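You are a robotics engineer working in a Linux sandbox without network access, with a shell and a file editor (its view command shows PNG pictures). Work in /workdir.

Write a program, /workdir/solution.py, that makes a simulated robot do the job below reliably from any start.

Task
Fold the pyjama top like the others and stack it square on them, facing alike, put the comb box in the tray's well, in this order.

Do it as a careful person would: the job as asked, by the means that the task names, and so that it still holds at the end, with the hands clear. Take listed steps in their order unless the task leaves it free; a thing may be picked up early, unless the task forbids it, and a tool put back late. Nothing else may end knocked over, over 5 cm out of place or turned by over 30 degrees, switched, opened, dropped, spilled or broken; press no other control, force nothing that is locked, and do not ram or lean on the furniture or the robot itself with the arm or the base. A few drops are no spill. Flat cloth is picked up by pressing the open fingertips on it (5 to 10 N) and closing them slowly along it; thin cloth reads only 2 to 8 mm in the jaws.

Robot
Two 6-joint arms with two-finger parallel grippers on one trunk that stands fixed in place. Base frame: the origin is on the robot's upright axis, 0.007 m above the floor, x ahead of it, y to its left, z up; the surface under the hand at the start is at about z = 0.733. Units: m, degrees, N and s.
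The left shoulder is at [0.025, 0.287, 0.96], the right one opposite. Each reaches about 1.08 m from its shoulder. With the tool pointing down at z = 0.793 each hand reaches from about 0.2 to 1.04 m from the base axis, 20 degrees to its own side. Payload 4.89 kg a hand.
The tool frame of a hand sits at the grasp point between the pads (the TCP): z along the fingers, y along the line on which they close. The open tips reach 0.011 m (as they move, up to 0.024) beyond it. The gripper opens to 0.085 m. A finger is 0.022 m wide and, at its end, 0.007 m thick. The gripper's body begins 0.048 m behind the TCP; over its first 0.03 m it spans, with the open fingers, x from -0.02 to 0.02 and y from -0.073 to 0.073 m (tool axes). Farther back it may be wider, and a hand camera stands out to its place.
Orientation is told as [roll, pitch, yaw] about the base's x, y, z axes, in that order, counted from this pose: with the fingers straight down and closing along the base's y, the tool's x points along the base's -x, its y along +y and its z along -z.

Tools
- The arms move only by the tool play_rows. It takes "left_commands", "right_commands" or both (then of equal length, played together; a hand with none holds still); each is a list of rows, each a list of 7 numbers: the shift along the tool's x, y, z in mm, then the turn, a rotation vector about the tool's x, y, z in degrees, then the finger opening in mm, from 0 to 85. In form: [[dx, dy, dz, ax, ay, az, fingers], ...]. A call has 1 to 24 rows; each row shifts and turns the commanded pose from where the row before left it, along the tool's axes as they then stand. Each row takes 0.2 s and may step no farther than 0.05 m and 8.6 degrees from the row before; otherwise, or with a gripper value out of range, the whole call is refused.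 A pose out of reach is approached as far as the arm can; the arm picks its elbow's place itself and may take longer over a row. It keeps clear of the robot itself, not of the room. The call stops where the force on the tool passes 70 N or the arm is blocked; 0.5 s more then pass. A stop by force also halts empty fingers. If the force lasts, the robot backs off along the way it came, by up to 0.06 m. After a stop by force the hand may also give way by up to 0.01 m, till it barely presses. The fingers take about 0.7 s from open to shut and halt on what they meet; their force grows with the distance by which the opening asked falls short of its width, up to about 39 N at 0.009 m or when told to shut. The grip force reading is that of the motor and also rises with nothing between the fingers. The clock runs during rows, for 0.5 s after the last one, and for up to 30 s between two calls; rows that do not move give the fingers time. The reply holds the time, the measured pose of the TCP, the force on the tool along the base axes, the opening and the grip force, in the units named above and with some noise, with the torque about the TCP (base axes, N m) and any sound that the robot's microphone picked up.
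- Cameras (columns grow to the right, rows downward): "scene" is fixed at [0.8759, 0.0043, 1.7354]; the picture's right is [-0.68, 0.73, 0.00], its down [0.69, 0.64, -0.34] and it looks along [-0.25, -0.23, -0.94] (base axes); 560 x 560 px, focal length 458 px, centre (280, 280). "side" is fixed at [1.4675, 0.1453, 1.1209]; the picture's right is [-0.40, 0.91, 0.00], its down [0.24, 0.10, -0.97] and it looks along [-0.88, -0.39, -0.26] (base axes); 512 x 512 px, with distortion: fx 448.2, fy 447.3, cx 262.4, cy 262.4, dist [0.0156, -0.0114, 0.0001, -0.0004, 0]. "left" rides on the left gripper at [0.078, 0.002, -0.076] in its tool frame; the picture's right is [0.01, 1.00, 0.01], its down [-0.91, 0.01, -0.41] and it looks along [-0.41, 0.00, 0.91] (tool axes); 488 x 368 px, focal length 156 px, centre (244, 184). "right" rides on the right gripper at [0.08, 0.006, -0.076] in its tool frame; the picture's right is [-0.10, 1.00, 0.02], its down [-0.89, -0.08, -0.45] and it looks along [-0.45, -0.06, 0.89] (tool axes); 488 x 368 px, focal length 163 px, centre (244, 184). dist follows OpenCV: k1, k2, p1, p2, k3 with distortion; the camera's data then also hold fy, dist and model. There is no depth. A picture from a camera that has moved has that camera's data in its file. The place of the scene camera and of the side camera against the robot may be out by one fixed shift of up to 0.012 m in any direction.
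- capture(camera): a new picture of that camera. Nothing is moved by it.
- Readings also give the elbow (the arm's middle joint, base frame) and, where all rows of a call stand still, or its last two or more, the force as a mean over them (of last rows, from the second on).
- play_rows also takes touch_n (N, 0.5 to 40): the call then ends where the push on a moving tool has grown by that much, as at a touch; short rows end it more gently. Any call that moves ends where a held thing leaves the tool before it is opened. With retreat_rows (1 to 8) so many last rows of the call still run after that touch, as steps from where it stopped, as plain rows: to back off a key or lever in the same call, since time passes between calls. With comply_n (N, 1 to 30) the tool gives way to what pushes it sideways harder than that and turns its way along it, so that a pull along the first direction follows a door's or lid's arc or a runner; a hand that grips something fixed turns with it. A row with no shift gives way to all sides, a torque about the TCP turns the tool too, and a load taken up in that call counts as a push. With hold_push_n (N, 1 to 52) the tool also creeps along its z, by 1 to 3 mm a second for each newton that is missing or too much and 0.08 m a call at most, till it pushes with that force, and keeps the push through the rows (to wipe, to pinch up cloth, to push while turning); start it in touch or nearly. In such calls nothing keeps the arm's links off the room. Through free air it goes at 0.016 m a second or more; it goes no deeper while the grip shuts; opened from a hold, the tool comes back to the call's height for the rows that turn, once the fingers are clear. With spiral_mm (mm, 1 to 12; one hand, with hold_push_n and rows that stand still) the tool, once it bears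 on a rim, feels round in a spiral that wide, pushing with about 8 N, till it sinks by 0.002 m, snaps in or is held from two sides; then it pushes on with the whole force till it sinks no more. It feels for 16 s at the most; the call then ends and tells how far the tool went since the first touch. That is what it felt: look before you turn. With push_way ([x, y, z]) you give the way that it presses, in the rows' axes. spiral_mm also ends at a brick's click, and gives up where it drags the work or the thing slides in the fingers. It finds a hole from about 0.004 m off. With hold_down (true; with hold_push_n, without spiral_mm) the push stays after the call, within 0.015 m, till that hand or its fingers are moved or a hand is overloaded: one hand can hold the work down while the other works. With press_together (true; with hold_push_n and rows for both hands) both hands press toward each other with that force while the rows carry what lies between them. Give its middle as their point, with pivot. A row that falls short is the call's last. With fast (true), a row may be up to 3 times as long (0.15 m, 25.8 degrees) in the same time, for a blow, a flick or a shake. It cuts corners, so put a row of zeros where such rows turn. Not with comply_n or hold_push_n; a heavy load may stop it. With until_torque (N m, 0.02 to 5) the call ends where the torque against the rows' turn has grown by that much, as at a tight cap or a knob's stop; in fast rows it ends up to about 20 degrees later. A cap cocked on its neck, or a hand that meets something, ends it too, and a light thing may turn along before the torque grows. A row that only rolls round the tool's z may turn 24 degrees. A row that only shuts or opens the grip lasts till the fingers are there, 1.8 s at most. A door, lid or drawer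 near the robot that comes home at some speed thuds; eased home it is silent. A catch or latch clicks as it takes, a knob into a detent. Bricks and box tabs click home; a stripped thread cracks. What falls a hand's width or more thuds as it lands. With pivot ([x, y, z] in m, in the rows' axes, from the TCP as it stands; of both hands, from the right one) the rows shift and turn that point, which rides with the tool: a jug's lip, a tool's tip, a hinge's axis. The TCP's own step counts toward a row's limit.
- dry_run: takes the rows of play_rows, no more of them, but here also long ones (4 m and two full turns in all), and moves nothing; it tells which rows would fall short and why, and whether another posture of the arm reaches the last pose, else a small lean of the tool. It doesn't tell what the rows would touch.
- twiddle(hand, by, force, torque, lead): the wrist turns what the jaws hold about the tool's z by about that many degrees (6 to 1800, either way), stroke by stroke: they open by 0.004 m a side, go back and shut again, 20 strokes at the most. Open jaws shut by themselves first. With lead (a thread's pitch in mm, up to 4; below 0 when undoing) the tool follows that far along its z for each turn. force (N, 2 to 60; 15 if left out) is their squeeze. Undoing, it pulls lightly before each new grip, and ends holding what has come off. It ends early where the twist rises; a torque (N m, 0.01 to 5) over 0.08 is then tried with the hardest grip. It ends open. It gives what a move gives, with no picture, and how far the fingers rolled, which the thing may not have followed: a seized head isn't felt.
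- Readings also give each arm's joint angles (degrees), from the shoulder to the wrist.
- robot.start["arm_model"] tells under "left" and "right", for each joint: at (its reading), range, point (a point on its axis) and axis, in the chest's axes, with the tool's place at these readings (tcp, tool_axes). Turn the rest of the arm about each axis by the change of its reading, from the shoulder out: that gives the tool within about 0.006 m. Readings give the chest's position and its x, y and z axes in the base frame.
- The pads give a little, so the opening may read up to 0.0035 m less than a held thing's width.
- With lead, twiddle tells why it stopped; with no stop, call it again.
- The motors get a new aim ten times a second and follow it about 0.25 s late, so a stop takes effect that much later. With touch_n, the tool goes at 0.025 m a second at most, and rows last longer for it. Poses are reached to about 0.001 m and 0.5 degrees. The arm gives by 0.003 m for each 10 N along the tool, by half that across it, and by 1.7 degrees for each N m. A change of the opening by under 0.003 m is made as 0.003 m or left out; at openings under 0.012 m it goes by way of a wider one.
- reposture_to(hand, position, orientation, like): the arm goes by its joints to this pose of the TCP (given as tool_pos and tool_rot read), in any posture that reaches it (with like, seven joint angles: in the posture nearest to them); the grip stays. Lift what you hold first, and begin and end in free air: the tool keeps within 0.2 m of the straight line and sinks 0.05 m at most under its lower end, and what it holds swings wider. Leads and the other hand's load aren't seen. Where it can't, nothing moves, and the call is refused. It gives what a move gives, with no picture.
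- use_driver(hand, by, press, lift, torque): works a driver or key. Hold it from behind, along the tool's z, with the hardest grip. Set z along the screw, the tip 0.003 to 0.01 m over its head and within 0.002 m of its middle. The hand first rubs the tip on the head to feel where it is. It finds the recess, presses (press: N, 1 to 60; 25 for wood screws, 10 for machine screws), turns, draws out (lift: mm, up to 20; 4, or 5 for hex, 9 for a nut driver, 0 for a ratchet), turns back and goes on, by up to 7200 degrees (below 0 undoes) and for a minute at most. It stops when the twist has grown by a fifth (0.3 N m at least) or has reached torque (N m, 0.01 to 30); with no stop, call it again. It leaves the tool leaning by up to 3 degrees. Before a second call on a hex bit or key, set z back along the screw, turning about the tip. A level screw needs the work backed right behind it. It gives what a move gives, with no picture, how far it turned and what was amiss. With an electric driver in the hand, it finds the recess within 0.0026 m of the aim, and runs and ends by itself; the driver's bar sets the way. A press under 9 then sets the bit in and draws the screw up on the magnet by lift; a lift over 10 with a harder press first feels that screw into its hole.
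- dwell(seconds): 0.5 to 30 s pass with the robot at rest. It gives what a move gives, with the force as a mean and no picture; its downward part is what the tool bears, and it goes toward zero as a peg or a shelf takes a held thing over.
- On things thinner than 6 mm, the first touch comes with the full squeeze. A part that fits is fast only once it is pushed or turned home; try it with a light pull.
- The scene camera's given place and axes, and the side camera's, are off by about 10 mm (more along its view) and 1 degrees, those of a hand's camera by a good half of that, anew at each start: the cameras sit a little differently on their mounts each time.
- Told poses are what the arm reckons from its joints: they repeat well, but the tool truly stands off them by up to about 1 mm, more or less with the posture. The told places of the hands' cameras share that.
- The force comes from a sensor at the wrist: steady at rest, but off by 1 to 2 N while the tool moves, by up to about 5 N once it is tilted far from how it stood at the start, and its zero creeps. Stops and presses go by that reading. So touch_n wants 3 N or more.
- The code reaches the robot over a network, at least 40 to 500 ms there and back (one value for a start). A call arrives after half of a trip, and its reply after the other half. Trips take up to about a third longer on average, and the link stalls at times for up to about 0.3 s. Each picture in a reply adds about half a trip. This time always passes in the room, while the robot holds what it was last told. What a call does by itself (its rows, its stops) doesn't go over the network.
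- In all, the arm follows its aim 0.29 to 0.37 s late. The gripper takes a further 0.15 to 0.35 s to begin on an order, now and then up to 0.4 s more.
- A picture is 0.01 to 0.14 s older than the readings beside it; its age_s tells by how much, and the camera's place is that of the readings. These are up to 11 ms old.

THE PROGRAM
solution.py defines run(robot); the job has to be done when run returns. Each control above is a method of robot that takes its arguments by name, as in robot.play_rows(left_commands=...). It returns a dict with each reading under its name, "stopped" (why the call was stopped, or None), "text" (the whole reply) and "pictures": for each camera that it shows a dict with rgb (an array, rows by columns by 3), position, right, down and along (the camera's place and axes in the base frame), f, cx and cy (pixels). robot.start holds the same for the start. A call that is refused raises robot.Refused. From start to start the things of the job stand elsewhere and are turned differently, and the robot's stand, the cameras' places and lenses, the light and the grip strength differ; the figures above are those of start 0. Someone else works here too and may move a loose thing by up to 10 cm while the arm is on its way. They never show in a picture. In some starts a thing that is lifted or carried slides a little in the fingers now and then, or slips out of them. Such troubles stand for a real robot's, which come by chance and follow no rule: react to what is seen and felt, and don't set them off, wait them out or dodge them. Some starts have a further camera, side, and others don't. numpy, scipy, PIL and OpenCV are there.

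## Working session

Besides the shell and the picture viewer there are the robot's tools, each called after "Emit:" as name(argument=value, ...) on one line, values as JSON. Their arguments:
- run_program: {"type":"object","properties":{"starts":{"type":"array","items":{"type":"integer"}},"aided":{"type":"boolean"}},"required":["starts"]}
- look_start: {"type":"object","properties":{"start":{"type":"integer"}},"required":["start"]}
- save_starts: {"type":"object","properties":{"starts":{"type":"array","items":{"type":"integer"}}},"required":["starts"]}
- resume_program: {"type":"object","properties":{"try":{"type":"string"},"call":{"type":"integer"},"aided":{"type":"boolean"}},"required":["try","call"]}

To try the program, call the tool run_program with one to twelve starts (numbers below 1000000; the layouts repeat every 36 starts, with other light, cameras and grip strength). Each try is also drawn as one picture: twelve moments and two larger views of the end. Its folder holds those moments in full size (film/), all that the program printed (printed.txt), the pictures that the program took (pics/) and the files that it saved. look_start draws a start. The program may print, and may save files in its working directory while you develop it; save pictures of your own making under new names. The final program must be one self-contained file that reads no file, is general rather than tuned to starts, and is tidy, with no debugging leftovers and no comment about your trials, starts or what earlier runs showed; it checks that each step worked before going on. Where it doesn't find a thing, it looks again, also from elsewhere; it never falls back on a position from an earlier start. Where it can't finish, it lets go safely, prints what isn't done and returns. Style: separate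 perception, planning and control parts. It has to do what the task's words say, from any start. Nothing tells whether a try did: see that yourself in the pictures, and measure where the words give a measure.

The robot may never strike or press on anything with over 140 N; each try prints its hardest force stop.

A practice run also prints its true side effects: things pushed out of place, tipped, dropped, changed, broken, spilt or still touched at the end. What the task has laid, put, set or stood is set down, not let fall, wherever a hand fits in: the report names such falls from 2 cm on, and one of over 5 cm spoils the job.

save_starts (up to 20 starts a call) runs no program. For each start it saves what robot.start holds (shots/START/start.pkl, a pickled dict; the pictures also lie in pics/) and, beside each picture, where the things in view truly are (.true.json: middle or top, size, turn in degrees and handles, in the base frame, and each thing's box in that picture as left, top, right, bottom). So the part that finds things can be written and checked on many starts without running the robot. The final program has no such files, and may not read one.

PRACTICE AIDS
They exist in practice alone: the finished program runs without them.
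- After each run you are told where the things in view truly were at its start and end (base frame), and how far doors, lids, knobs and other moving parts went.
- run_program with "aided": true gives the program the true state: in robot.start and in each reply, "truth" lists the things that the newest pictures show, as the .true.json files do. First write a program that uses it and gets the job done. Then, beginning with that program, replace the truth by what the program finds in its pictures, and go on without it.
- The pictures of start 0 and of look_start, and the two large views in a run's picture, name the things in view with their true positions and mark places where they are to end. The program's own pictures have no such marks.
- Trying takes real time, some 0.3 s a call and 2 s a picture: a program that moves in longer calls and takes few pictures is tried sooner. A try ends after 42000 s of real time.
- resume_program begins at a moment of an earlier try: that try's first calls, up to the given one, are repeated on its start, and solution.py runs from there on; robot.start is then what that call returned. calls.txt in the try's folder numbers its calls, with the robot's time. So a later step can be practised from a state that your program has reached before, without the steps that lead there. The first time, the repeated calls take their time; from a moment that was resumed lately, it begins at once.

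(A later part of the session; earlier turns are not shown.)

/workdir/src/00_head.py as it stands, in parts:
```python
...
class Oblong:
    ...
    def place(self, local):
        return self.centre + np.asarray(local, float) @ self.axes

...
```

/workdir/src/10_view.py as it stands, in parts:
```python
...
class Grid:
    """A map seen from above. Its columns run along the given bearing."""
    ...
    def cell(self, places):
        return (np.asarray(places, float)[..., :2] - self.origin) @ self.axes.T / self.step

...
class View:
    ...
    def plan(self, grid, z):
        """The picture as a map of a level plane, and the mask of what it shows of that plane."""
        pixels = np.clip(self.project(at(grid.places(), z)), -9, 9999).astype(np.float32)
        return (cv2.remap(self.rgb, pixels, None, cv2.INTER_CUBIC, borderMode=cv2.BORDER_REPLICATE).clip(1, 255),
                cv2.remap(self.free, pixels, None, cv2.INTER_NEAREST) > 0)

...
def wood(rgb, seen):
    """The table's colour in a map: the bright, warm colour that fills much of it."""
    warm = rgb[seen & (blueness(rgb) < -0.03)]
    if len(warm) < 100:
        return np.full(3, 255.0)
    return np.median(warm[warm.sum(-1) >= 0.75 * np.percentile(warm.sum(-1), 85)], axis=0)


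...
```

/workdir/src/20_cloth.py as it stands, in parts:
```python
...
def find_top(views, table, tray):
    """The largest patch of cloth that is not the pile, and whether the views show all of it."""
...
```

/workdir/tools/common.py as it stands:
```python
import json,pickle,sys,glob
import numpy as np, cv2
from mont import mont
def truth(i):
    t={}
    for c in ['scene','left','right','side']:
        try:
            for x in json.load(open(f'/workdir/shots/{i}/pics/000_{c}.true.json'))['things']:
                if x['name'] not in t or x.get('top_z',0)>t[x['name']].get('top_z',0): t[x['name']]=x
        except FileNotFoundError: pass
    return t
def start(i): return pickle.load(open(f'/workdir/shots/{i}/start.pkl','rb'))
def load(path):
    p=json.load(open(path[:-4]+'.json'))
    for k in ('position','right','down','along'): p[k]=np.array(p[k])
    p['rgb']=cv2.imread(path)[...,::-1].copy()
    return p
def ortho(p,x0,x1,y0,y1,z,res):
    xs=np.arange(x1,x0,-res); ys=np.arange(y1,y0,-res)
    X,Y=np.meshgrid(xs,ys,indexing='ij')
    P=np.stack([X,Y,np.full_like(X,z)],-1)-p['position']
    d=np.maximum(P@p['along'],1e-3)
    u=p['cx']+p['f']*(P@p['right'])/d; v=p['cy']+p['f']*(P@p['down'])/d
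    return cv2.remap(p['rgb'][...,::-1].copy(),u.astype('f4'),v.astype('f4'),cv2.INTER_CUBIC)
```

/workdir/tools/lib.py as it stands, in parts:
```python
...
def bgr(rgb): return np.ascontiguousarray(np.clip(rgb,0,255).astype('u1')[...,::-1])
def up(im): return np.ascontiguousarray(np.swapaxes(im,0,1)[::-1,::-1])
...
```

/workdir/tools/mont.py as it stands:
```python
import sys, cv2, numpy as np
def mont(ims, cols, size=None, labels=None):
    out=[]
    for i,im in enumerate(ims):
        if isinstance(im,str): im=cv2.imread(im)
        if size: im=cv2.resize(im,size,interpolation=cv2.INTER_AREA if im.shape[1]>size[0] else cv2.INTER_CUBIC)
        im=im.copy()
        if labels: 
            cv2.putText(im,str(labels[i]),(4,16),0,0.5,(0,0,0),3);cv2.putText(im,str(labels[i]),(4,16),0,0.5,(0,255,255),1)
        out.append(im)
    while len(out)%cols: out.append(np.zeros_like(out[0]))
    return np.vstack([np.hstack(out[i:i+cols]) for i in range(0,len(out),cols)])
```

Emit:
run_program(starts=[0,2,5,6,7,9,21,26,27,28], aided=true)

```text
start 0: the program ran to its end; ended at 200 s after 76 calls; force stops 1, the hardest at 70 N; side effects: pyjama top is still touched; picture: runs/011_start0/film.png
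truly, at the start (base frame, m): blue pyjama top middle [0.811, 0.022, 0.762], its own corners (two of the hem, then the upper outer ends) [[0.714, -0.001, 0.736], [0.818, -0.013, 0.735], [0.806, -0.059, 0.772], [0.797, 0.125, 0.734]], the middle of its top edge [0.919, 0.048, 0.744], 23% lying open; comb box middle [0.91, -0.487, 0.742], turned -94.0 degrees; tray's well top [0.721, -0.231, 0.738], turned -95.0 degrees
truly, at the end (base frame, m): blue pyjama top middle [0.873, 0.066, 0.943], its own corners (two of the hem, then the upper outer ends) [[0.887, 0.132, 0.994], [0.863, 0.1, 1.165], [0.906, 0.048, 0.856], [0.891, -0.011, 0.77]], the middle of its top edge [0.833, 0.107, 0.793], 12% lying open; comb box middle [0.91, -0.487, 0.742], turned -94.0 degrees; tray's well top [0.721, -0.231, 0.738], turned -95.0 degrees

start 2: the program ran to its end; ended at 190 s after 88 calls; force stops 0; side effects: none; picture: runs/011_start2/film.png
truly, at the start (base frame, m): blue pyjama top middle [0.793, 0.105, 0.762], its own corners (two of the hem, then the upper outer ends) [[0.705, 0.119, 0.732], [0.743, 0.079, 0.732], [0.854, 0.147, 0.732], [0.707, 0.177, 0.732]], the middle of its top edge [0.807, 0.185, 0.738], 23% lying open; comb box middle [0.867, -0.437, 0.74], turned -111.0 degrees; tray's well top [0.828, -0.105, 0.735], turned -132.0 degrees; bamboo tray middle [0.926, -0.193, 0.74], turned -132.0 degrees; folded pyjama top middle [0.951, -0.213, 0.764]
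truly, at the end (base frame, m): blue pyjama top middle [0.842, 0.254, 0.74], its own corners (two of the hem, then the upper outer ends) [[0.688, 0.139, 0.745], [0.877, 0.192, 0.75], [0.83, 0.442, 0.744], [0.878, 0.084, 0.732]], the middle of its top edge [0.984, 0.278, 0.737], 55% lying open; comb box middle [0.867, -0.437, 0.74], turned -111.0 degrees; tray's well top [0.828, -0.105, 0.735], turned -132.0 degrees

start 5: the program ran to its end; ended at 93 s after 39 calls; force stops 0; side effects: pyjama top is still touched; picture: runs/011_start5/film.png
truly, at the start (base frame, m): blue pyjama top middle [0.751, -0.108, 0.767], its own corners (two of the hem, then the upper outer ends) [[0.794, -0.021, 0.748], [0.708, -0.119, 0.757], [0.692, -0.069, 0.774], [0.765, -0.17, 0.743]], the middle of its top edge [0.636, -0.157, 0.752], 21% lying open; comb box middle [0.729, -0.665, 0.751], turned -112.0 degrees; tray's well top [0.647, -0.368, 0.747], turned -102.0 degrees; bamboo tray middle [0.776, -0.397, 0.752], turned -102.0 degrees; folded pyjama top middle [0.808, -0.402, 0.776]; folded pyjama top middle [0.811, -0.405, 0.756]
truly, at the end (base frame, m): blue pyjama top middle [0.759, 0.076, 0.766], its own corners (two of the hem, then the upper outer ends) [[0.749, -0.098, 0.857], [0.796, -0.047, 0.744], [0.747, 0.12, 0.75], [0.669, 0.015, 0.763]], the middle of its top edge [0.737, 0.241, 0.758], 36% lying open; comb box middle [0.729, -0.665, 0.751], turned -112.0 degrees; tray's well top [0.647, -0.368, 0.747], turned -102.0 degrees; folded pyjama top middle [0.808, -0.402, 0.776]; bamboo tray middle [0.776, -0.397, 0.752], turned -102.0 degrees; folded pyjama top middle [0.811, -0.405, 0.756]

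start 6: the program crashed; ended at 27 s after 19 calls; force stops 0; side effects: pyjama top is still touched; picture: runs/011_start6/film.png
truly, at the start (base frame, m): blue pyjama top middle [0.788, 0.1, 0.764], its own corners (two of the hem, then the upper outer ends) [[0.854, 0.169, 0.735], [0.796, 0.079, 0.734], [0.738, 0.142, 0.733], [0.815, 0.008, 0.74]], the middle of its top edge [0.676, 0.058, 0.749], 24% lying open; comb box middle [0.967, -0.425, 0.741], turned -78.0 degrees; tray's well top [0.766, -0.176, 0.737], turned -78.0 degrees; bamboo tray middle [0.901, -0.149, 0.742], turned -78.0 degrees; folded pyjama top middle [0.933, -0.14, 0.766]; folded pyjama top middle [0.937, -0.142, 0.747]
truly, at the end (base frame, m): blue pyjama top middle [0.789, 0.113, 0.755], its own corners (two of the hem, then the upper outer ends) [[0.849, 0.166, 0.734], [0.796, 0.079, 0.734], [0.738, 0.143, 0.733], [0.815, 0.008, 0.74]], the middle of its top edge [0.676, 0.091, 0.737], 25% lying open; comb box middle [0.967, -0.425, 0.741], turned -78.0 degrees; tray's well top [0.766, -0.176, 0.737], turned -78.0 degrees; folded pyjama top middle [0.933, -0.14, 0.766]; folded pyjama top middle [0.937, -0.142, 0.747]; bamboo tray middle [0.901, -0.149, 0.742], turned -78.0 degrees
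Traceback (most recent call last):
  File "solution.py", line 1000, in run
    H.trail({'left':aim},fr); s=look(fr.place((.23,0)),frame=fr)
    ~~~~~~~^^^^^^^^^^^^^^^^^
  File "solution.py", line 923, in trail
    self.pinch(aims)
    ~~~~~~~~~~^^^^^^
  File "solution.py", line 894, in pinch
    self.check_hold(aims)
    ~~~~~~~~~~~~~~~^^^^^^
  File "solution.py", line 875, in check_hold
    raise Trouble(f"the {hand} hand holds no cloth")
<run_path>.Trouble: the left hand holds no cloth

start 7: the program ran to its end; ended at 134 s after 64 calls; force stops 0; side effects: pyjama top is still touched; picture: runs/011_start7/film.png
truly, at the start (base frame, m): blue pyjama top middle [0.814, 0.097, 0.764], its own corners (two of the hem, then the upper outer ends) [[0.911, 0.125, 0.734], [0.82, 0.132, 0.732], [0.748, 0.172, 0.734], [0.844, 0.001, 0.732]], the middle of its top edge [0.718, 0.061, 0.741], 23% lying open; comb box middle [0.895, -0.512, 0.739], turned -88.0 degrees; tray's well top [0.705, -0.257, 0.735], turned -87.0 degrees
truly, at the end (base frame, m): blue pyjama top middle [0.801, 0.168, 0.736], its own corners (two of the hem, then the upper outer ends) [[0.855, -0.021, 0.732], [1.011, 0.201, 0.738], [0.873, 0.358, 0.732], [0.598, 0.051, 0.739]], the middle of its top edge [0.792, 0.154, 0.736], 68% lying open; comb box middle [0.895, -0.512, 0.739], turned -88.0 degrees; tray's well top [0.705, -0.257, 0.735], turned -87.0 degrees; folded pyjama top middle [0.872, -0.248, 0.764]; folded pyjama top middle [0.875, -0.25, 0.745]; bamboo tray middle [0.839, -0.251, 0.74], turned -87.0 degrees

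start 9: the program ran to its end; ended at 79 s after 38 calls; force stops 0; side effects: pyjama top is still touched; picture: runs/011_start9/film.png
truly, at the start (base frame, m): blue pyjama top middle [0.808, 0.076, 0.755], its own corners (two of the hem, then the upper outer ends) [[0.876, 0.084, 0.747], [0.861, 0.128, 0.746], [0.785, 0.191, 0.731], [0.896, 0.005, 0.731]], the middle of its top edge [0.763, 0.091, 0.732], 23% lying open; comb box middle [0.883, -0.524, 0.739], turned -102.0 degrees; tray's well top [0.76, -0.216, 0.735], turned -109.0 degrees; folded pyjama top middle [0.91, -0.265, 0.764]; bamboo tray middle [0.88, -0.257, 0.74], turned -109.0 degrees
truly, at the end (base frame, m): blue pyjama top middle [0.747, 0.16, 0.745], its own corners (two of the hem, then the upper outer ends) [[0.794, 0.384, 0.731], [0.823, 0.167, 0.738], [0.781, 0.064, 0.731], [0.728, 0.106, 0.763]], the middle of its top edge [0.708, 0.021, 0.731], 32% lying open; comb box middle [0.883, -0.524, 0.739], turned -102.0 degrees; tray's well top [0.76, -0.216, 0.735], turned -109.0 degrees; bamboo tray middle [0.88, -0.257, 0.74], turned -109.0 degrees; folded pyjama top middle [0.91, -0.265, 0.764]; folded pyjama top middle [0.913, -0.269, 0.744]

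start 21: the program ran to its end; ended at 91 s after 46 calls; force stops 0; side effects: none; picture: runs/011_start21/film.png
truly, at the start (base frame, m): blue pyjama top middle [0.838, 0.066, 0.765], its own corners (two of the hem, then the upper outer ends) [[0.878, 0.123, 0.745], [0.831, 0.089, 0.759], [0.763, 0.145, 0.747], [0.825, -0.026, 0.745]], the middle of its top edge [0.723, 0.011, 0.752], 25% lying open; comb box middle [0.898, -0.448, 0.753], turned -113.0 degrees; tray's well top [0.742, -0.162, 0.749], turned -84.0 degrees; bamboo tray middle [0.878, -0.148, 0.754], turned -84.0 degrees
truly, at the end (base frame, m): blue pyjama top middle [0.829, 0.306, 0.754], its own corners (two of the hem, then the upper outer ends) [[1.058, 0.378, 0.753], [0.958, 0.161, 0.754], [0.673, 0.203, 0.752], [0.798, 0.237, 0.767]], the middle of its top edge [0.686, 0.398, 0.747], 58% lying open; comb box middle [0.898, -0.448, 0.753], turned -113.0 degrees; tray's well top [0.742, -0.162, 0.749], turned -84.0 degrees

start 26: the program ran to its end; ended at 131 s after 52 calls; force stops 0; side effects: pyjama top is still touched; picture: runs/011_start26/film.png
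truly, at the start (base frame, m): blue pyjama top middle [0.822, 0.159, 0.765], its own corners (two of the hem, then the upper outer ends) [[0.865, 0.224, 0.736], [0.814, 0.168, 0.744], [0.784, 0.241, 0.739], [0.858, 0.088, 0.736]], the middle of its top edge [0.73, 0.089, 0.748], 21% lying open; comb box middle [0.945, -0.412, 0.743], turned -100.0 degrees; tray's well top [0.762, -0.16, 0.74], turned -66.0 degrees
truly, at the end (base frame, m): blue pyjama top middle [0.814, 0.309, 0.751], its own corners (two of the hem, then the upper outer ends) [[0.939, 0.368, 0.736], [0.994, 0.35, 0.738], [0.761, 0.283, 0.745], [0.765, 0.197, 0.74]], the middle of its top edge [0.623, 0.334, 0.737], 41% lying open; comb box middle [0.945, -0.412, 0.743], turned -100.0 degrees; tray's well top [0.762, -0.16, 0.74], turned -66.0 degrees; folded pyjama top middle [0.917, -0.088, 0.769]; folded pyjama top middle [0.921, -0.089, 0.749]; bamboo tray middle [0.887, -0.103, 0.745], turned -66.0 degrees

start 27: the program ran to its end; ended at 208 s after 84 calls; force stops 0; side effects: none; picture: runs/011_start27/film.png
truly, at the start (base frame, m): blue pyjama top middle [0.817, 0.108, 0.772], its own corners (two of the hem, then the upper outer ends) [[0.975, 0.153, 0.752], [0.764, 0.111, 0.75], [0.714, 0.169, 0.751], [0.872, 0.029, 0.75]], the middle of its top edge [0.707, 0.07, 0.763], 29% lying open; comb box middle [0.882, -0.48, 0.759], turned -119.0 degrees; tray's well top [0.802, -0.073, 0.755], turned -137.0 degrees
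truly, at the end (base frame, m): blue pyjama top middle [0.832, 0.258, 0.757], its own corners (two of the hem, then the upper outer ends) [[0.888, 0.482, 0.754], [0.91, 0.274, 0.765], [0.669, 0.086, 0.774], [1.001, 0.303, 0.75]], the middle of its top edge [0.854, 0.126, 0.751], 60% lying open; comb box middle [0.882, -0.48, 0.759], turned -119.0 degrees; tray's well top [0.802, -0.073, 0.755], turned -137.0 degrees

start 28: the program ran to its end; ended at 230 s after 82 calls; force stops 0; side effects: none; picture: runs/011_start28/film.png
truly, at the start (base frame, m): blue pyjama top middle [0.762, 0.269, 0.764], its own corners (two of the hem, then the upper outer ends) [[0.765, 0.389, 0.737], [0.778, 0.265, 0.76], [0.703, 0.302, 0.753], [0.813, 0.232, 0.735]], the middle of its top edge [0.667, 0.204, 0.744], 20% lying open; comb box middle [0.94, -0.233, 0.743], turned -43.0 degrees; tray's well top [0.786, -0.002, 0.739], turned -91.0 degrees
truly, at the end (base frame, m): blue pyjama top middle [0.804, 0.306, 0.747], its own corners (two of the hem, then the upper outer ends) [[1.042, 0.334, 0.759], [0.913, 0.213, 0.745], [0.617, 0.255, 0.737], [0.791, 0.366, 0.735]], the middle of its top edge [0.651, 0.286, 0.746], 38% lying open; comb box middle [0.94, -0.233, 0.743], turned -43.0 degrees; tray's well top [0.786, -0.002, 0.739], turned -91.0 degrees
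```

```bash
cd /workdir; cat >> tools/lib.py <<'E'
def _obj(x):
    if isinstance(x,tuple):
        o=object.__new__(globals()[x[0]]); o.__dict__.update(x[1] if x[0]=='View' else _obj(x[1]))
        if x[0]=='View': o.rgb=o.rgb.astype('f4')
        return o
    if isinstance(x,list): return [_obj(y) for y in x]
    if isinstance(x,dict): return {k:_obj(v) for k,v in x.items()}
    return x
def kept(f): return _obj(pickle.load(open(f,'rb')))
def rundirs(p): return sorted([d for q in p.split(',') for d in glob.glob('/workdir/runs/'+q)],key=lambda d:(d.split('_')[0],int(d.split('start')[-1])))
def top_truth(k): return next((x for x in k.get('truth') or [] if x['name']=='blue pyjama top'),None)
def dot(im,g,p,c,r=3,t=-1): cv2.circle(im,tuple(np.round(g.cell(np.array(p))).astype(int).tolist()),r,c,t)
E
cd tools; cat > looks.py <<'E'
# looks.py runs [cols] [pattern]
from lib import *
cols=int(sys.argv[2]); ims=[];lab=[]
for d in rundirs(sys.argv[1]):
    S=kept(glob.glob(d+'/k*_survey.pkl')[0]); tab,tray=S['table'],S['tray']
    for f in sorted(glob.glob(d+'/k*_look.pkl'))[int(sys.argv[3]) if len(sys.argv)>3 else 0:]:
        k=kept(f); s,_=find_top(k['views'],tab,tray)
        if s is None: continue
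        g=Grid((s.outline.min(0)+s.outline.max(0))/2,.52,.52*cols/1900); v=k['views'][-1]
        im=bgr(v.plan(g,tab.z+.003)[0]*170/v.wood[1]); t=top_truth(k)
        if t:
            for p,c in zip(t['own_corners']+[t['neck']],[(0,0,255)]*2+[(0,255,0)]*2+[(255,0,255)]): dot(im,g,p,c)
        if 'frame' in k:
            w=k.get('width',0)
            for y in(w/2,-w/2): dot(im,g,k['frame'].place((0,y)),(255,255,255),6,1)
        ims.append(up(im)); lab.append(f"{d.split('start')[1]}.{f.split('/k')[-1][:2]} a{s.area:.3f} w{k.get('width',0):.2f}")
    while len(ims)%cols: ims.append(np.zeros_like(ims[0])); lab.append('')
cv2.imwrite('../view/a.png',mont(ims,cols,None,lab))
E
python3 looks.py '011_start0,011_start2,011_start7,011_start2?' 6 1; cut -c1-230 ../runs/011_start0/log.txt | sed 's/  */ /g'
```

```text
 3 #3 t=3.0 stop=None l:[0.6587, 0.2557, 1.1781][0.0, -18.0, -2.8] F[-0.8, 0.2, -0.5] w0.0853 g0.0 r:[0.6573, -0.2594, 1.1771][0.1, -17.7, 2.6] F[1.1, 0.7, 1.1] w0.0853 g0.0
 6 #6 t=6.8 stop=None l:[0.7472, 0.3004, 1.0355][-9.7, 1.8, 100.9] F[-0.8, -1.0, -0.2] w0.0853 g0.0 r:[0.7492, -0.2966, 1.0363][-10.1, 1.9, 98.9] F[1.0, 0.1, 0.8] w0.0853 g0.0
 9 #9 t=10.4 stop=None l:[0.7482, 0.299, 1.0357][9.9, 2.2, -98.8] F[-0.7, 0.0, 0.0] w0.0853 g0.0 r:[0.7473, -0.2991, 1.0355][10.1, 1.8, -101.1] F[0.3, 0.0, 0.7] w0.0853 g0.1
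 12 #12 t=13.5 stop=None l:[0.7989, 0.2992, 0.9597][-0.5, 0.0, 1.2] F[-0.2, -0.2, 0.0] w0.0853 g0.1 r:[0.8002, -0.2995, 0.9593][0.2, 0.4, -0.9] F[0.1, 0.6, 0.3] w0.0853 g0.0
 16 {'n': 697, 'good': 641, 'med': 0.38550660645802526}
 18 {'clarity': [0.0578, 0.0152]}
 18 {'collar': array([0.073, 0.001])}
 18 keep 1 survey open [0.23]
 24 #15 t=21.9 stop=None l:[0.7838, 0.035, 1.1057][0.2, -5.1, -18.4] F[-0.7, -0.1, 0.1] w0.0853 g0.0 r:[0.6094, -0.4197, 1.0142][-0.1, -10.4, -13.8] F[0.3, 0.6, 0.6] w0.0853 g0.1
 25 area 0.0282
 25 keep 2 look open [0.23]
 25 Frame(origin=array([ 0.845, -0.027]), angle=100)
 27 #17 t=25.0 stop=None l:[0.7953, 0.1303, 0.8584][0.0, 0.1, -9.0] F[0.0, -0.3, 0.0] w0.0295 g0.1 r:[0.6105, -0.421, 1.0138][0.2, -10.0, -14.4] F[1.1, 0.6, 0.9] w0.0853 g0.1
 33 #18 t=26.7 stop=None l:[0.7952, 0.1288, 0.7595][0.0, 0.0, -9.0] F[-0.6, 0.9, 3.7] w0.0295 g0.2 r:[0.6105, -0.4208, 1.0138][0.2, -10.0, -14.4] F[0.3, -0.1, 1.7] w0.0853 g0.2
 65 #19 t=29.7 stop=None l:[0.7959, 0.128, 0.7597][-0.4, 0.0, -9.0] F[-0.7, -1.2, 8.0] w0.0029 g31.4 r:[0.6101, -0.421, 1.0139][0.2, -10.0, -14.4] F[0.1, 0.0, 1.3] w0.0853 g0.1
 112 #20 t=34.5 stop=None l:[0.7834, 0.3208, 1.338][4.9, -19.2, -10.1] F[-1.1, 0.0, -1.3] w0.0025 g31.8 r:[0.6103, -0.4211, 1.0139][0.2, -10.0, -14.4] F[0.2, 0.6, 0.4] w0.0853 g0.1
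 132 #21 t=36.5 stop=None l:[0.7825, 0.3201, 1.3385][4.9, -19.5, -10.1] F[-1.1, -0.2, -0.9] w0.0025 g32.0 r:[0.6102, -0.4214, 1.014][0.2, -10.1, -14.4] F[1.1, -0.6, 0.5] w0.0853 g0.0
 171 #22 t=40.8 stop=None l:[0.8492, -0.0269, 0.7718][-0.9, -4.9, -9.1] F[-1.2, 0.0, 0.0] w0.0025 g31.9 r:[0.6103, -0.4211, 1.0139][0.2, -10.0, -14.4] F[1.1, 0.1, 0.6] w0.0853 g0.1
 183 #23 t=43.3 stop=None l:[0.8493, -0.0265, 0.8725][-0.9, -4.9, -9.1] F[-1.4, -0.3, -0.4] w0.0256 g0.1 r:[0.6103, -0.421, 1.0139][0.2, -10.0, -14.4] F[1.0, 0.8, 0.3] w0.0853 g0.2
 185 #24 t=44.9 stop=None l:[0.8066, 0.1998, 1.1073][-0.2, -0.2, -6.4] F[-1.0, -0.4, -0.1] w0.0853 g0.0 r:[0.6104, -0.4196, 1.0135][-0.2, -9.7, -14.2] F[1.0, -0.4, 0.9] w0.0853 g0.0
 185 area 0.0419
 185 keep 3 look open [0.34]
 186 Frame(origin=array([0.848, 0.394]), angle=-110)
 187 #26 t=47.4 stop=None l:[0.8034, 0.3599, 0.8592][0.1, 0.2, 10.3] F[-0.5, -0.2, -0.3] w0.0299 g0.0 r:[0.6092, -0.4205, 1.0145][0.0, -10.4, -13.8] F[1.4, 0.2, 1.8] w0.0853 g0.2
 196 #27 t=49.1 stop=None l:[0.8051, 0.3593, 0.7609][0.0, -0.1, 10.7] F[-2.4, -1.3, 8.4] w0.0299 g0.8 r:[0.6093, -0.4205, 1.0146][0.0, -10.4, -13.8] F[1.1, 0.0, 1.2] w0.0853 g0.1
 227 #28 t=51.8 stop=None l:[0.8056, 0.3588, 0.7615][0.0, -0.2, 11.0] F[-1.1, -1.1, 6.8] w0.0022 g27.0 r:[0.6093, -0.4204, 1.0145][0.0, -10.4, -13.8] F[1.3, 0.0, 1.3] w0.0853 g0.1
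 261 #29 t=56.2 stop=None l:[0.7246, 0.062, 1.3368][-12.9, -21.2, 13.3] F[-1.4, 1.5, -1.4] w0.0022 g27.3 r:[0.6096, -0.4204, 1.0143][-0.1, -10.4, -13.8] F[0.9, -0.6, 0.2] w0.0853 g0.0
 281 #30 t=59.0 stop=None l:[0.7229, 0.0635, 1.3387][-12.9, -21.4, 13.3] F[-1.6, 0.9, -1.4] w0.0022 g27.1 r:[0.6091, -0.4202, 1.014][0.0, -10.2, -13.9] F[1.3, 0.3, 0.6] w0.0853 g0.0
 324 #31 t=64.2 stop=None l:[0.8487, 0.3925, 0.7719][-0.1, 0.1, 10.9] F[-0.5, -0.1, 0.4] w0.0022 g26.6 r:[0.6094, -0.4205, 1.0144][0.0, -10.2, -13.9] F[1.2, 0.4, 0.1] w0.0853 g0.0
 338 #32 t=66.5 stop=None l:[0.8486, 0.3929, 0.8714][-0.1, 0.1, 10.9] F[-0.5, -0.3, -0.3] w0.0259 g0.0 r:[0.6095, -0.4204, 1.0144][0.0, -10.2, -13.9] F[0.4, 0.4, 0.0] w0.0853 g0.0
 339 #33 t=69.0 stop=None l:[0.7715, 0.1766, 1.1062][0.2, 0.1, -8.4] F[-0.7, -0.8, 0.8] w0.0853 g0.0 r:[0.6116, -0.4189, 1.0138][0.0, -10.2, -14.4] F[0.0, -0.6, 0.3] w0.0853 g0.0
 340 area 0.0446
 340 keep 4 look open [0.37]
 342 #35 t=72.2 stop=None l:[0.8621, 0.3971, 0.8611][-0.3, -0.3, -22.0] F[-0.7, 0.0, 0.1] w0.0299 g0.0 r:[0.7105, 0.0394, 0.8575][0.0, 0.2, -8.2] F[1.4, 0.7, -0.1] w0.0295 g0.1
 350 #36 t=73.9 stop=None l:[0.8621, 0.3993, 0.7601][0.1, 0.1, -22.0] F[-1.6, -0.4, 5.0] w0.0299 g0.8 r:[0.7135, 0.0385, 0.7597][0.1, 0.1, -7.6] F[0.5, 0.8, 3.3] w0.0295 g0.2
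 383 #37 t=76.8 stop=None l:[0.8619, 0.3989, 0.7605][0.1, 0.1, -21.7] F[-0.5, -1.7, 6.4] w0.0029 g39.0 r:[0.7135, 0.0384, 0.7596][0.2, 0.1, -7.7] F[0.4, 0.8, 3.6] w0.0295 g0.0
 418 #38 t=79.8 stop=None l:[0.8619, 0.3989, 0.7605][0.1, 0.1, -21.7] F[-0.3, -1.5, 6.3] w0.0029 g38.6 r:[0.7136, 0.0392, 0.7598][0.2, -0.3, -7.7] F[0.8, 1.8, 6.3] w0.0032 g31.9
 482 #39 t=86.0 stop=None l:[1.0234, 0.1442, 1.2396][64.7, -7.9, -94.2] F[-2.8, 1.4, -0.7] w0.0029 g38.6 r:[0.6644, 0.1486, 1.2539][23.6, 7.8, -73.5] F[1.8, 1.4, 1.2] w0.0032 g31.6
 518 #40 t=89.3 stop=stopped in row 2 (right hand): the force on the tool changed by as much as was asked; the commanded pose now lies on the row's line, as far along as the tool got OUT OF REACH l:[1.0548, 0.1441, 1.2394][
 518 width 0.4409 Frame(origin=array([0.758, 0.205]), angle=-30)
 549 #41 t=92.6 stop=None l:[1.0507, 0.2751, 1.2522][45.9, -52.7, -53.0] F[-1.5, -0.5, -0.8] w0.0029 g38.4 r:[0.8439, -0.1084, 1.2591][15.1, -26.0, -19.1] F[2.0, 2.3, 1.1] w0.0032 g31.5
 569 #42 t=95.0 stop=None l:[1.0504, 0.2757, 1.2511][46.0, -52.7, -53.1] F[-1.9, -0.2, -1.1] w0.0029 g38.6 r:[0.8446, -0.1082, 1.2581][15.3, -25.8, -19.1] F[2.4, 1.6, 0.6] w0.0032 g31.5
 607 #43 t=99.9 stop=None l:[0.8677, 0.396, 0.7742][0.2, -0.1, -28.9] F[-1.3, -1.1, 0.1] w0.0029 g38.7 r:[0.6469, 0.0109, 0.774][0.0, 0.0, -15.4] F[0.6, 1.7, 0.3] w0.0032 g31.6
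 619 #44 t=102.2 stop=None l:[0.8678, 0.3964, 0.8737][0.2, -0.1, -28.9] F[-0.8, -0.4, 0.0] w0.0263 g0.0 r:[0.6466, 0.0108, 0.8733][0.1, 0.0, -15.4] F[0.4, -0.1, -0.4] w0.0259 g0.1
 621 #45 t=105.0 stop=None l:[0.8254, 0.1415, 1.1034][-0.2, -9.6, -10.6] F[-0.8, 0.3, -0.1] w0.0853 g0.1 r:[0.6124, -0.4171, 1.0161][-0.3, -9.9, -14.0] F[0.2, -0.1, 0.3] w0.0259 g0.0
 621 area 0.0749
 621 keep 5 look open [0.63]
 623 #47 t=107.7 stop=None l:[0.9531, 0.244, 0.8585][0.2, -0.1, -77.9] F[-0.7, -0.6, 0.3] w0.0299 g0.0 r:[0.8821, -0.0131, 0.8586][-0.1, -5.0, 14.6] F[1.4, 0.6, -0.4] w0.0299 g0.1
 628 #48 t=109.4 stop=None l:[0.9514, 0.2436, 0.7598][0.2, -0.1, -77.9] F[-0.5, 0.1, 3.6] w0.0302 g0.5 r:[0.8828, -0.0144, 0.7596][0.0, -5.1, 14.6] F[0.1, 1.3, 2.4] w0.0302 g0.1
 653 #49 t=112.3 stop=None l:[0.9516, 0.2432, 0.7601][-0.1, 0.0, -78.0] F[-1.6, 0.1, 6.3] w0.0029 g29.4 r:[0.8826, -0.0143, 0.7596][0.0, -5.1, 14.6] F[1.0, 1.2, 3.0] w0.0299 g0.0
 685 #50 t=115.6 stop=None l:[0.9515, 0.2432, 0.7601][-0.1, 0.0, -78.0] F[-1.3, 0.0, 6.2] w0.0029 g29.1 r:[0.8826, -0.0137, 0.7599][0.2, -5.2, 14.6] F[0.9, 1.0, 7.3] w0.0014 g27.1
 730 #51 t=121.2 stop=None l:[0.9986, 0.1202, 1.2477][54.3, 31.5, -120.7] F[-2.1, 1.7, -1.4] w0.0025 g27.8 r:[0.7659, 0.0312, 1.2521][28.2, -10.5, -47.4] F[1.3, 0.9, 0.1] w0.0014 g26.0
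 747 #52 t=123.4 stop=stopped in row 1 (left hand): the force on the tool changed by as much as was asked; the commanded pose now lies on the row's line, as far along as the tool got l:[1.0214, 0.1259, 1.2476][54.2, 31.4, 
 748 width 0.2877 Frame(origin=array([0.832, 0.38 ]), angle=-80)
 763 #53 t=125.6 stop=None l:[1.0126, 0.0923, 1.2492][64.4, 38.0, -118.2] F[-3.0, 2.0, -1.3] w0.0025 g27.5 r:[0.7414, 0.0205, 1.2561][24.1, -6.6, -51.2] F[2.1, 1.1, -0.1] w0.0014 g26.4
 779 #54 t=127.7 stop=None l:[1.0113, 0.0914, 1.2505][64.4, 38.2, -118.2] F[-3.1, 1.4, -0.6] w0.0025 g28.3 r:[0.7403, 0.0204, 1.257][24.2, -6.7, -51.1] F[2.7, 1.1, 0.4] w0.0014 g26.2
 814 #55 t=132.2 stop=None l:[0.9747, 0.4065, 0.7708][2.5, 4.2, -142.6] F[-1.2, -0.2, -0.1] w0.0025 g27.9 r:[0.6825, 0.3483, 0.7694][24.5, 1.4, -50.1] F[1.7, 1.7, 0.8] w0.0014 g26.2
 828 #56 t=134.7 stop=None l:[0.9749, 0.4064, 0.8707][2.6, 4.2, -142.6] F[-0.7, -0.1, 0.6] w0.0256 g0.0 r:[0.682, 0.3483, 0.8695][24.6, 1.4, -49.9] F[1.4, 1.7, 0.8] w0.0263 g0.0
 830 #57 t=137.1 stop=None l:[0.8269, 0.2324, 1.1082][0.2, -5.0, -3.6] F[-1.4, 0.1, 0.8] w0.0853 g0.3 r:[0.6099, -0.4207, 1.0126][0.3, -10.3, -13.9] F[-0.2, -0.8, 0.7] w0.0263 g0.1
 831 area 0.0977
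 831 keep 6 look open [0.78]
 833 #59 t=140.8 stop=None l:[0.7036, 0.3656, 0.8565][0.0, 0.1, 67.5] F[-0.9, 0.4, 0.3] w0.0302 g0.1 r:[0.9334, 0.0717, 0.8579][-0.2, -29.8, 4.0] F[1.8, 0.1, 0.7] w0.0302 g0.1
 838 #60 t=142.6 stop=None l:[0.7039, 0.3661, 0.7602][-0.4, 0.0, 67.5] F[-1.5, -0.5, 7.3] w0.031 g0.1 r:[0.9321, 0.0729, 0.7611][-0.1, -30.0, 4.5] F[1.8, 0.5, 2.7] w0.0302 g0.0
 894 #61 t=149.9 stop=None l:[0.7043, 0.3666, 0.7612][-0.1, 0.1, 67.8] F[1.1, -0.5, 6.4] w0.0036 g8.7 r:[0.9319, 0.0729, 0.761][-0.1, -30.0, 4.5] F[2.1, 1.0, 2.8] w0.0302 g0.0
 918 #62 t=152.8 stop=None l:[0.7042, 0.3666, 0.7613][-0.1, 0.1, 67.8] F[1.0, -0.5, 6.4] w0.0036 g8.2 r:[0.9314, 0.0731, 0.7613][0.2, -30.1, 4.4] F[1.6, 0.3, 6.4] w0.0029 g29.8
 977 #63 t=159.5 stop=None OUT OF REACH l:[0.921, 0.1553, 1.179][19.3, -49.5, -36.4] F[-2.4, 1.6, -0.9] w0.0029 g6.0 r:[0.7375, 0.0807, 1.1904][21.5, 10.4, -88.1] F[1.4, 0.5, -0.3] w0.0025 g28.8
 989 #64 t=160.8 stop=None l:[0.9433, 0.1488, 1.1885][28.7, -49.0, -46.4] F[-2.3, 2.1, -1.6] w0.0029 g6.9 r:[0.722, 0.0768, 1.2018][19.5, 12.4, -95.1] F[2.2, 1.6, 0.8] w0.0025 g28.7
 1015 #65 t=164.2 stop=None l:[1.0038, 0.1492, 1.1894][29.1, -49.0, -46.7] F[-2.0, 1.9, -1.0] w0.0029 g6.1 r:[0.6615, 0.0766, 1.202][19.5, 12.4, -95.1] F[2.4, 1.3, 0.9] w0.0025 g28.9
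 1016 width 0.3465 Frame(origin=array([0.845, 0.364]), angle=-90)
 1041 #66 t=167.2 stop=None l:[0.9966, 0.031, 1.2482][69.6, -42.6, -90.3] F[-1.6, 2.2, -1.8] w0.0029 g6.4 r:[0.6718, 0.0397, 1.2592][7.8, 12.8, -122.1] F[1.8, 1.1, -0.6] w0.0025 g28.5
 1067 #67 t=170.3 stop=None l:[0.9969, 0.0312, 1.2477][69.6, -42.6, -90.3] F[-1.8, 2.3, -1.6] w0.0029 g6.7 r:[0.6718, 0.0401, 1.2596][7.8, 12.8, -122.1] F[1.5, 0.4, 0.9] w0.0025 g28.7
 1080 #68 t=172.1 stop=None OUT OF REACH l:[1.0033, 0.0394, 1.1048][40.6, -31.7, -72.5] F[-2.0, 1.4, -0.9] w0.0029 g6.6 r:[0.6714, 0.043, 1.1296][1.0, 1.8, -123.7] F[0.2, -0.5, 0.3] w0.0025 g29.3
 1093 #69 t=175.0 stop=None OUT OF REACH l:[1.0023, 0.0397, 1.1853][40.7, -31.8, -72.5] F[-2.0, 1.8, -0.9] w0.0256 g0.0 r:[0.6708, 0.0426, 1.2227][1.1, 1.9, -123.6] F[1.1, 0.1, -0.2] w0.0256 g0.0
 1096 #70 t=178.6 stop=None l:[0.8149, 0.2166, 1.1065][0.0, -5.1, -5.4] F[-0.8, 0.1, 0.3] w0.0853 g0.0 r:[0.611, -0.4194, 1.0145][0.0, -10.3, -14.0] F[0.2, 0.2, 1.3] w0.0256 g0.0
 1096 area 0.0401
 1096 keep 7 look open [0.33]
 1098 #72 t=182.1 stop=None l:[0.6639, 0.0556, 0.8572][-0.2, -0.1, 30.7] F[-0.3, -0.1, 0.4] w0.0299 g0.1 r:[0.9591, -0.0437, 0.86][0.5, -19.7, 17.8] F[1.8, -0.2, 0.6] w0.0288 g0.1
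 1105 #73 t=183.8 stop=None l:[0.6643, 0.0563, 0.7611][0.0, -0.1, 30.7] F[-0.6, 0.4, 6.0] w0.0299 g0.4 r:[0.9596, -0.043, 0.762][-0.1, -20.3, 18.5] F[0.6, 0.7, 2.8] w0.0288 g0.2
 1130 #74 t=186.8 stop=None l:[0.6643, 0.0564, 0.7612][-0.2, 0.0, 30.7] F[-1.0, -1.0, 7.9] w0.0036 g26.8 r:[0.9595, -0.043, 0.7618][-0.1, -20.3, 18.5] F[1.0, 0.7, 3.7] w0.0288 g0.2
 1194 #75 t=194.4 stop=None l:[0.6643, 0.0564, 0.7612][-0.2, 0.0, 30.7] F[-0.4, -0.7, 8.0] w0.0036 g26.7 r:[0.9591, -0.0425, 0.7619][0.0, -20.2, 18.4] F[0.7, 1.1, 6.7] w0.0007 g0.2
 1230 #76 t=200.1 stop=stopped in row 21 (left hand): the force on the tool passed its limit at 70 N (the readings are from after the stop) (hand on the other arm); the commanded pose is now the measured one OUT OF REACH l:[
 1230 trouble stopped in row 21 (left hand): the force on the tool passed its limit at 70 N (the readings are from after the stop) (hand on the other arm); the commanded pose is now the measured one
```

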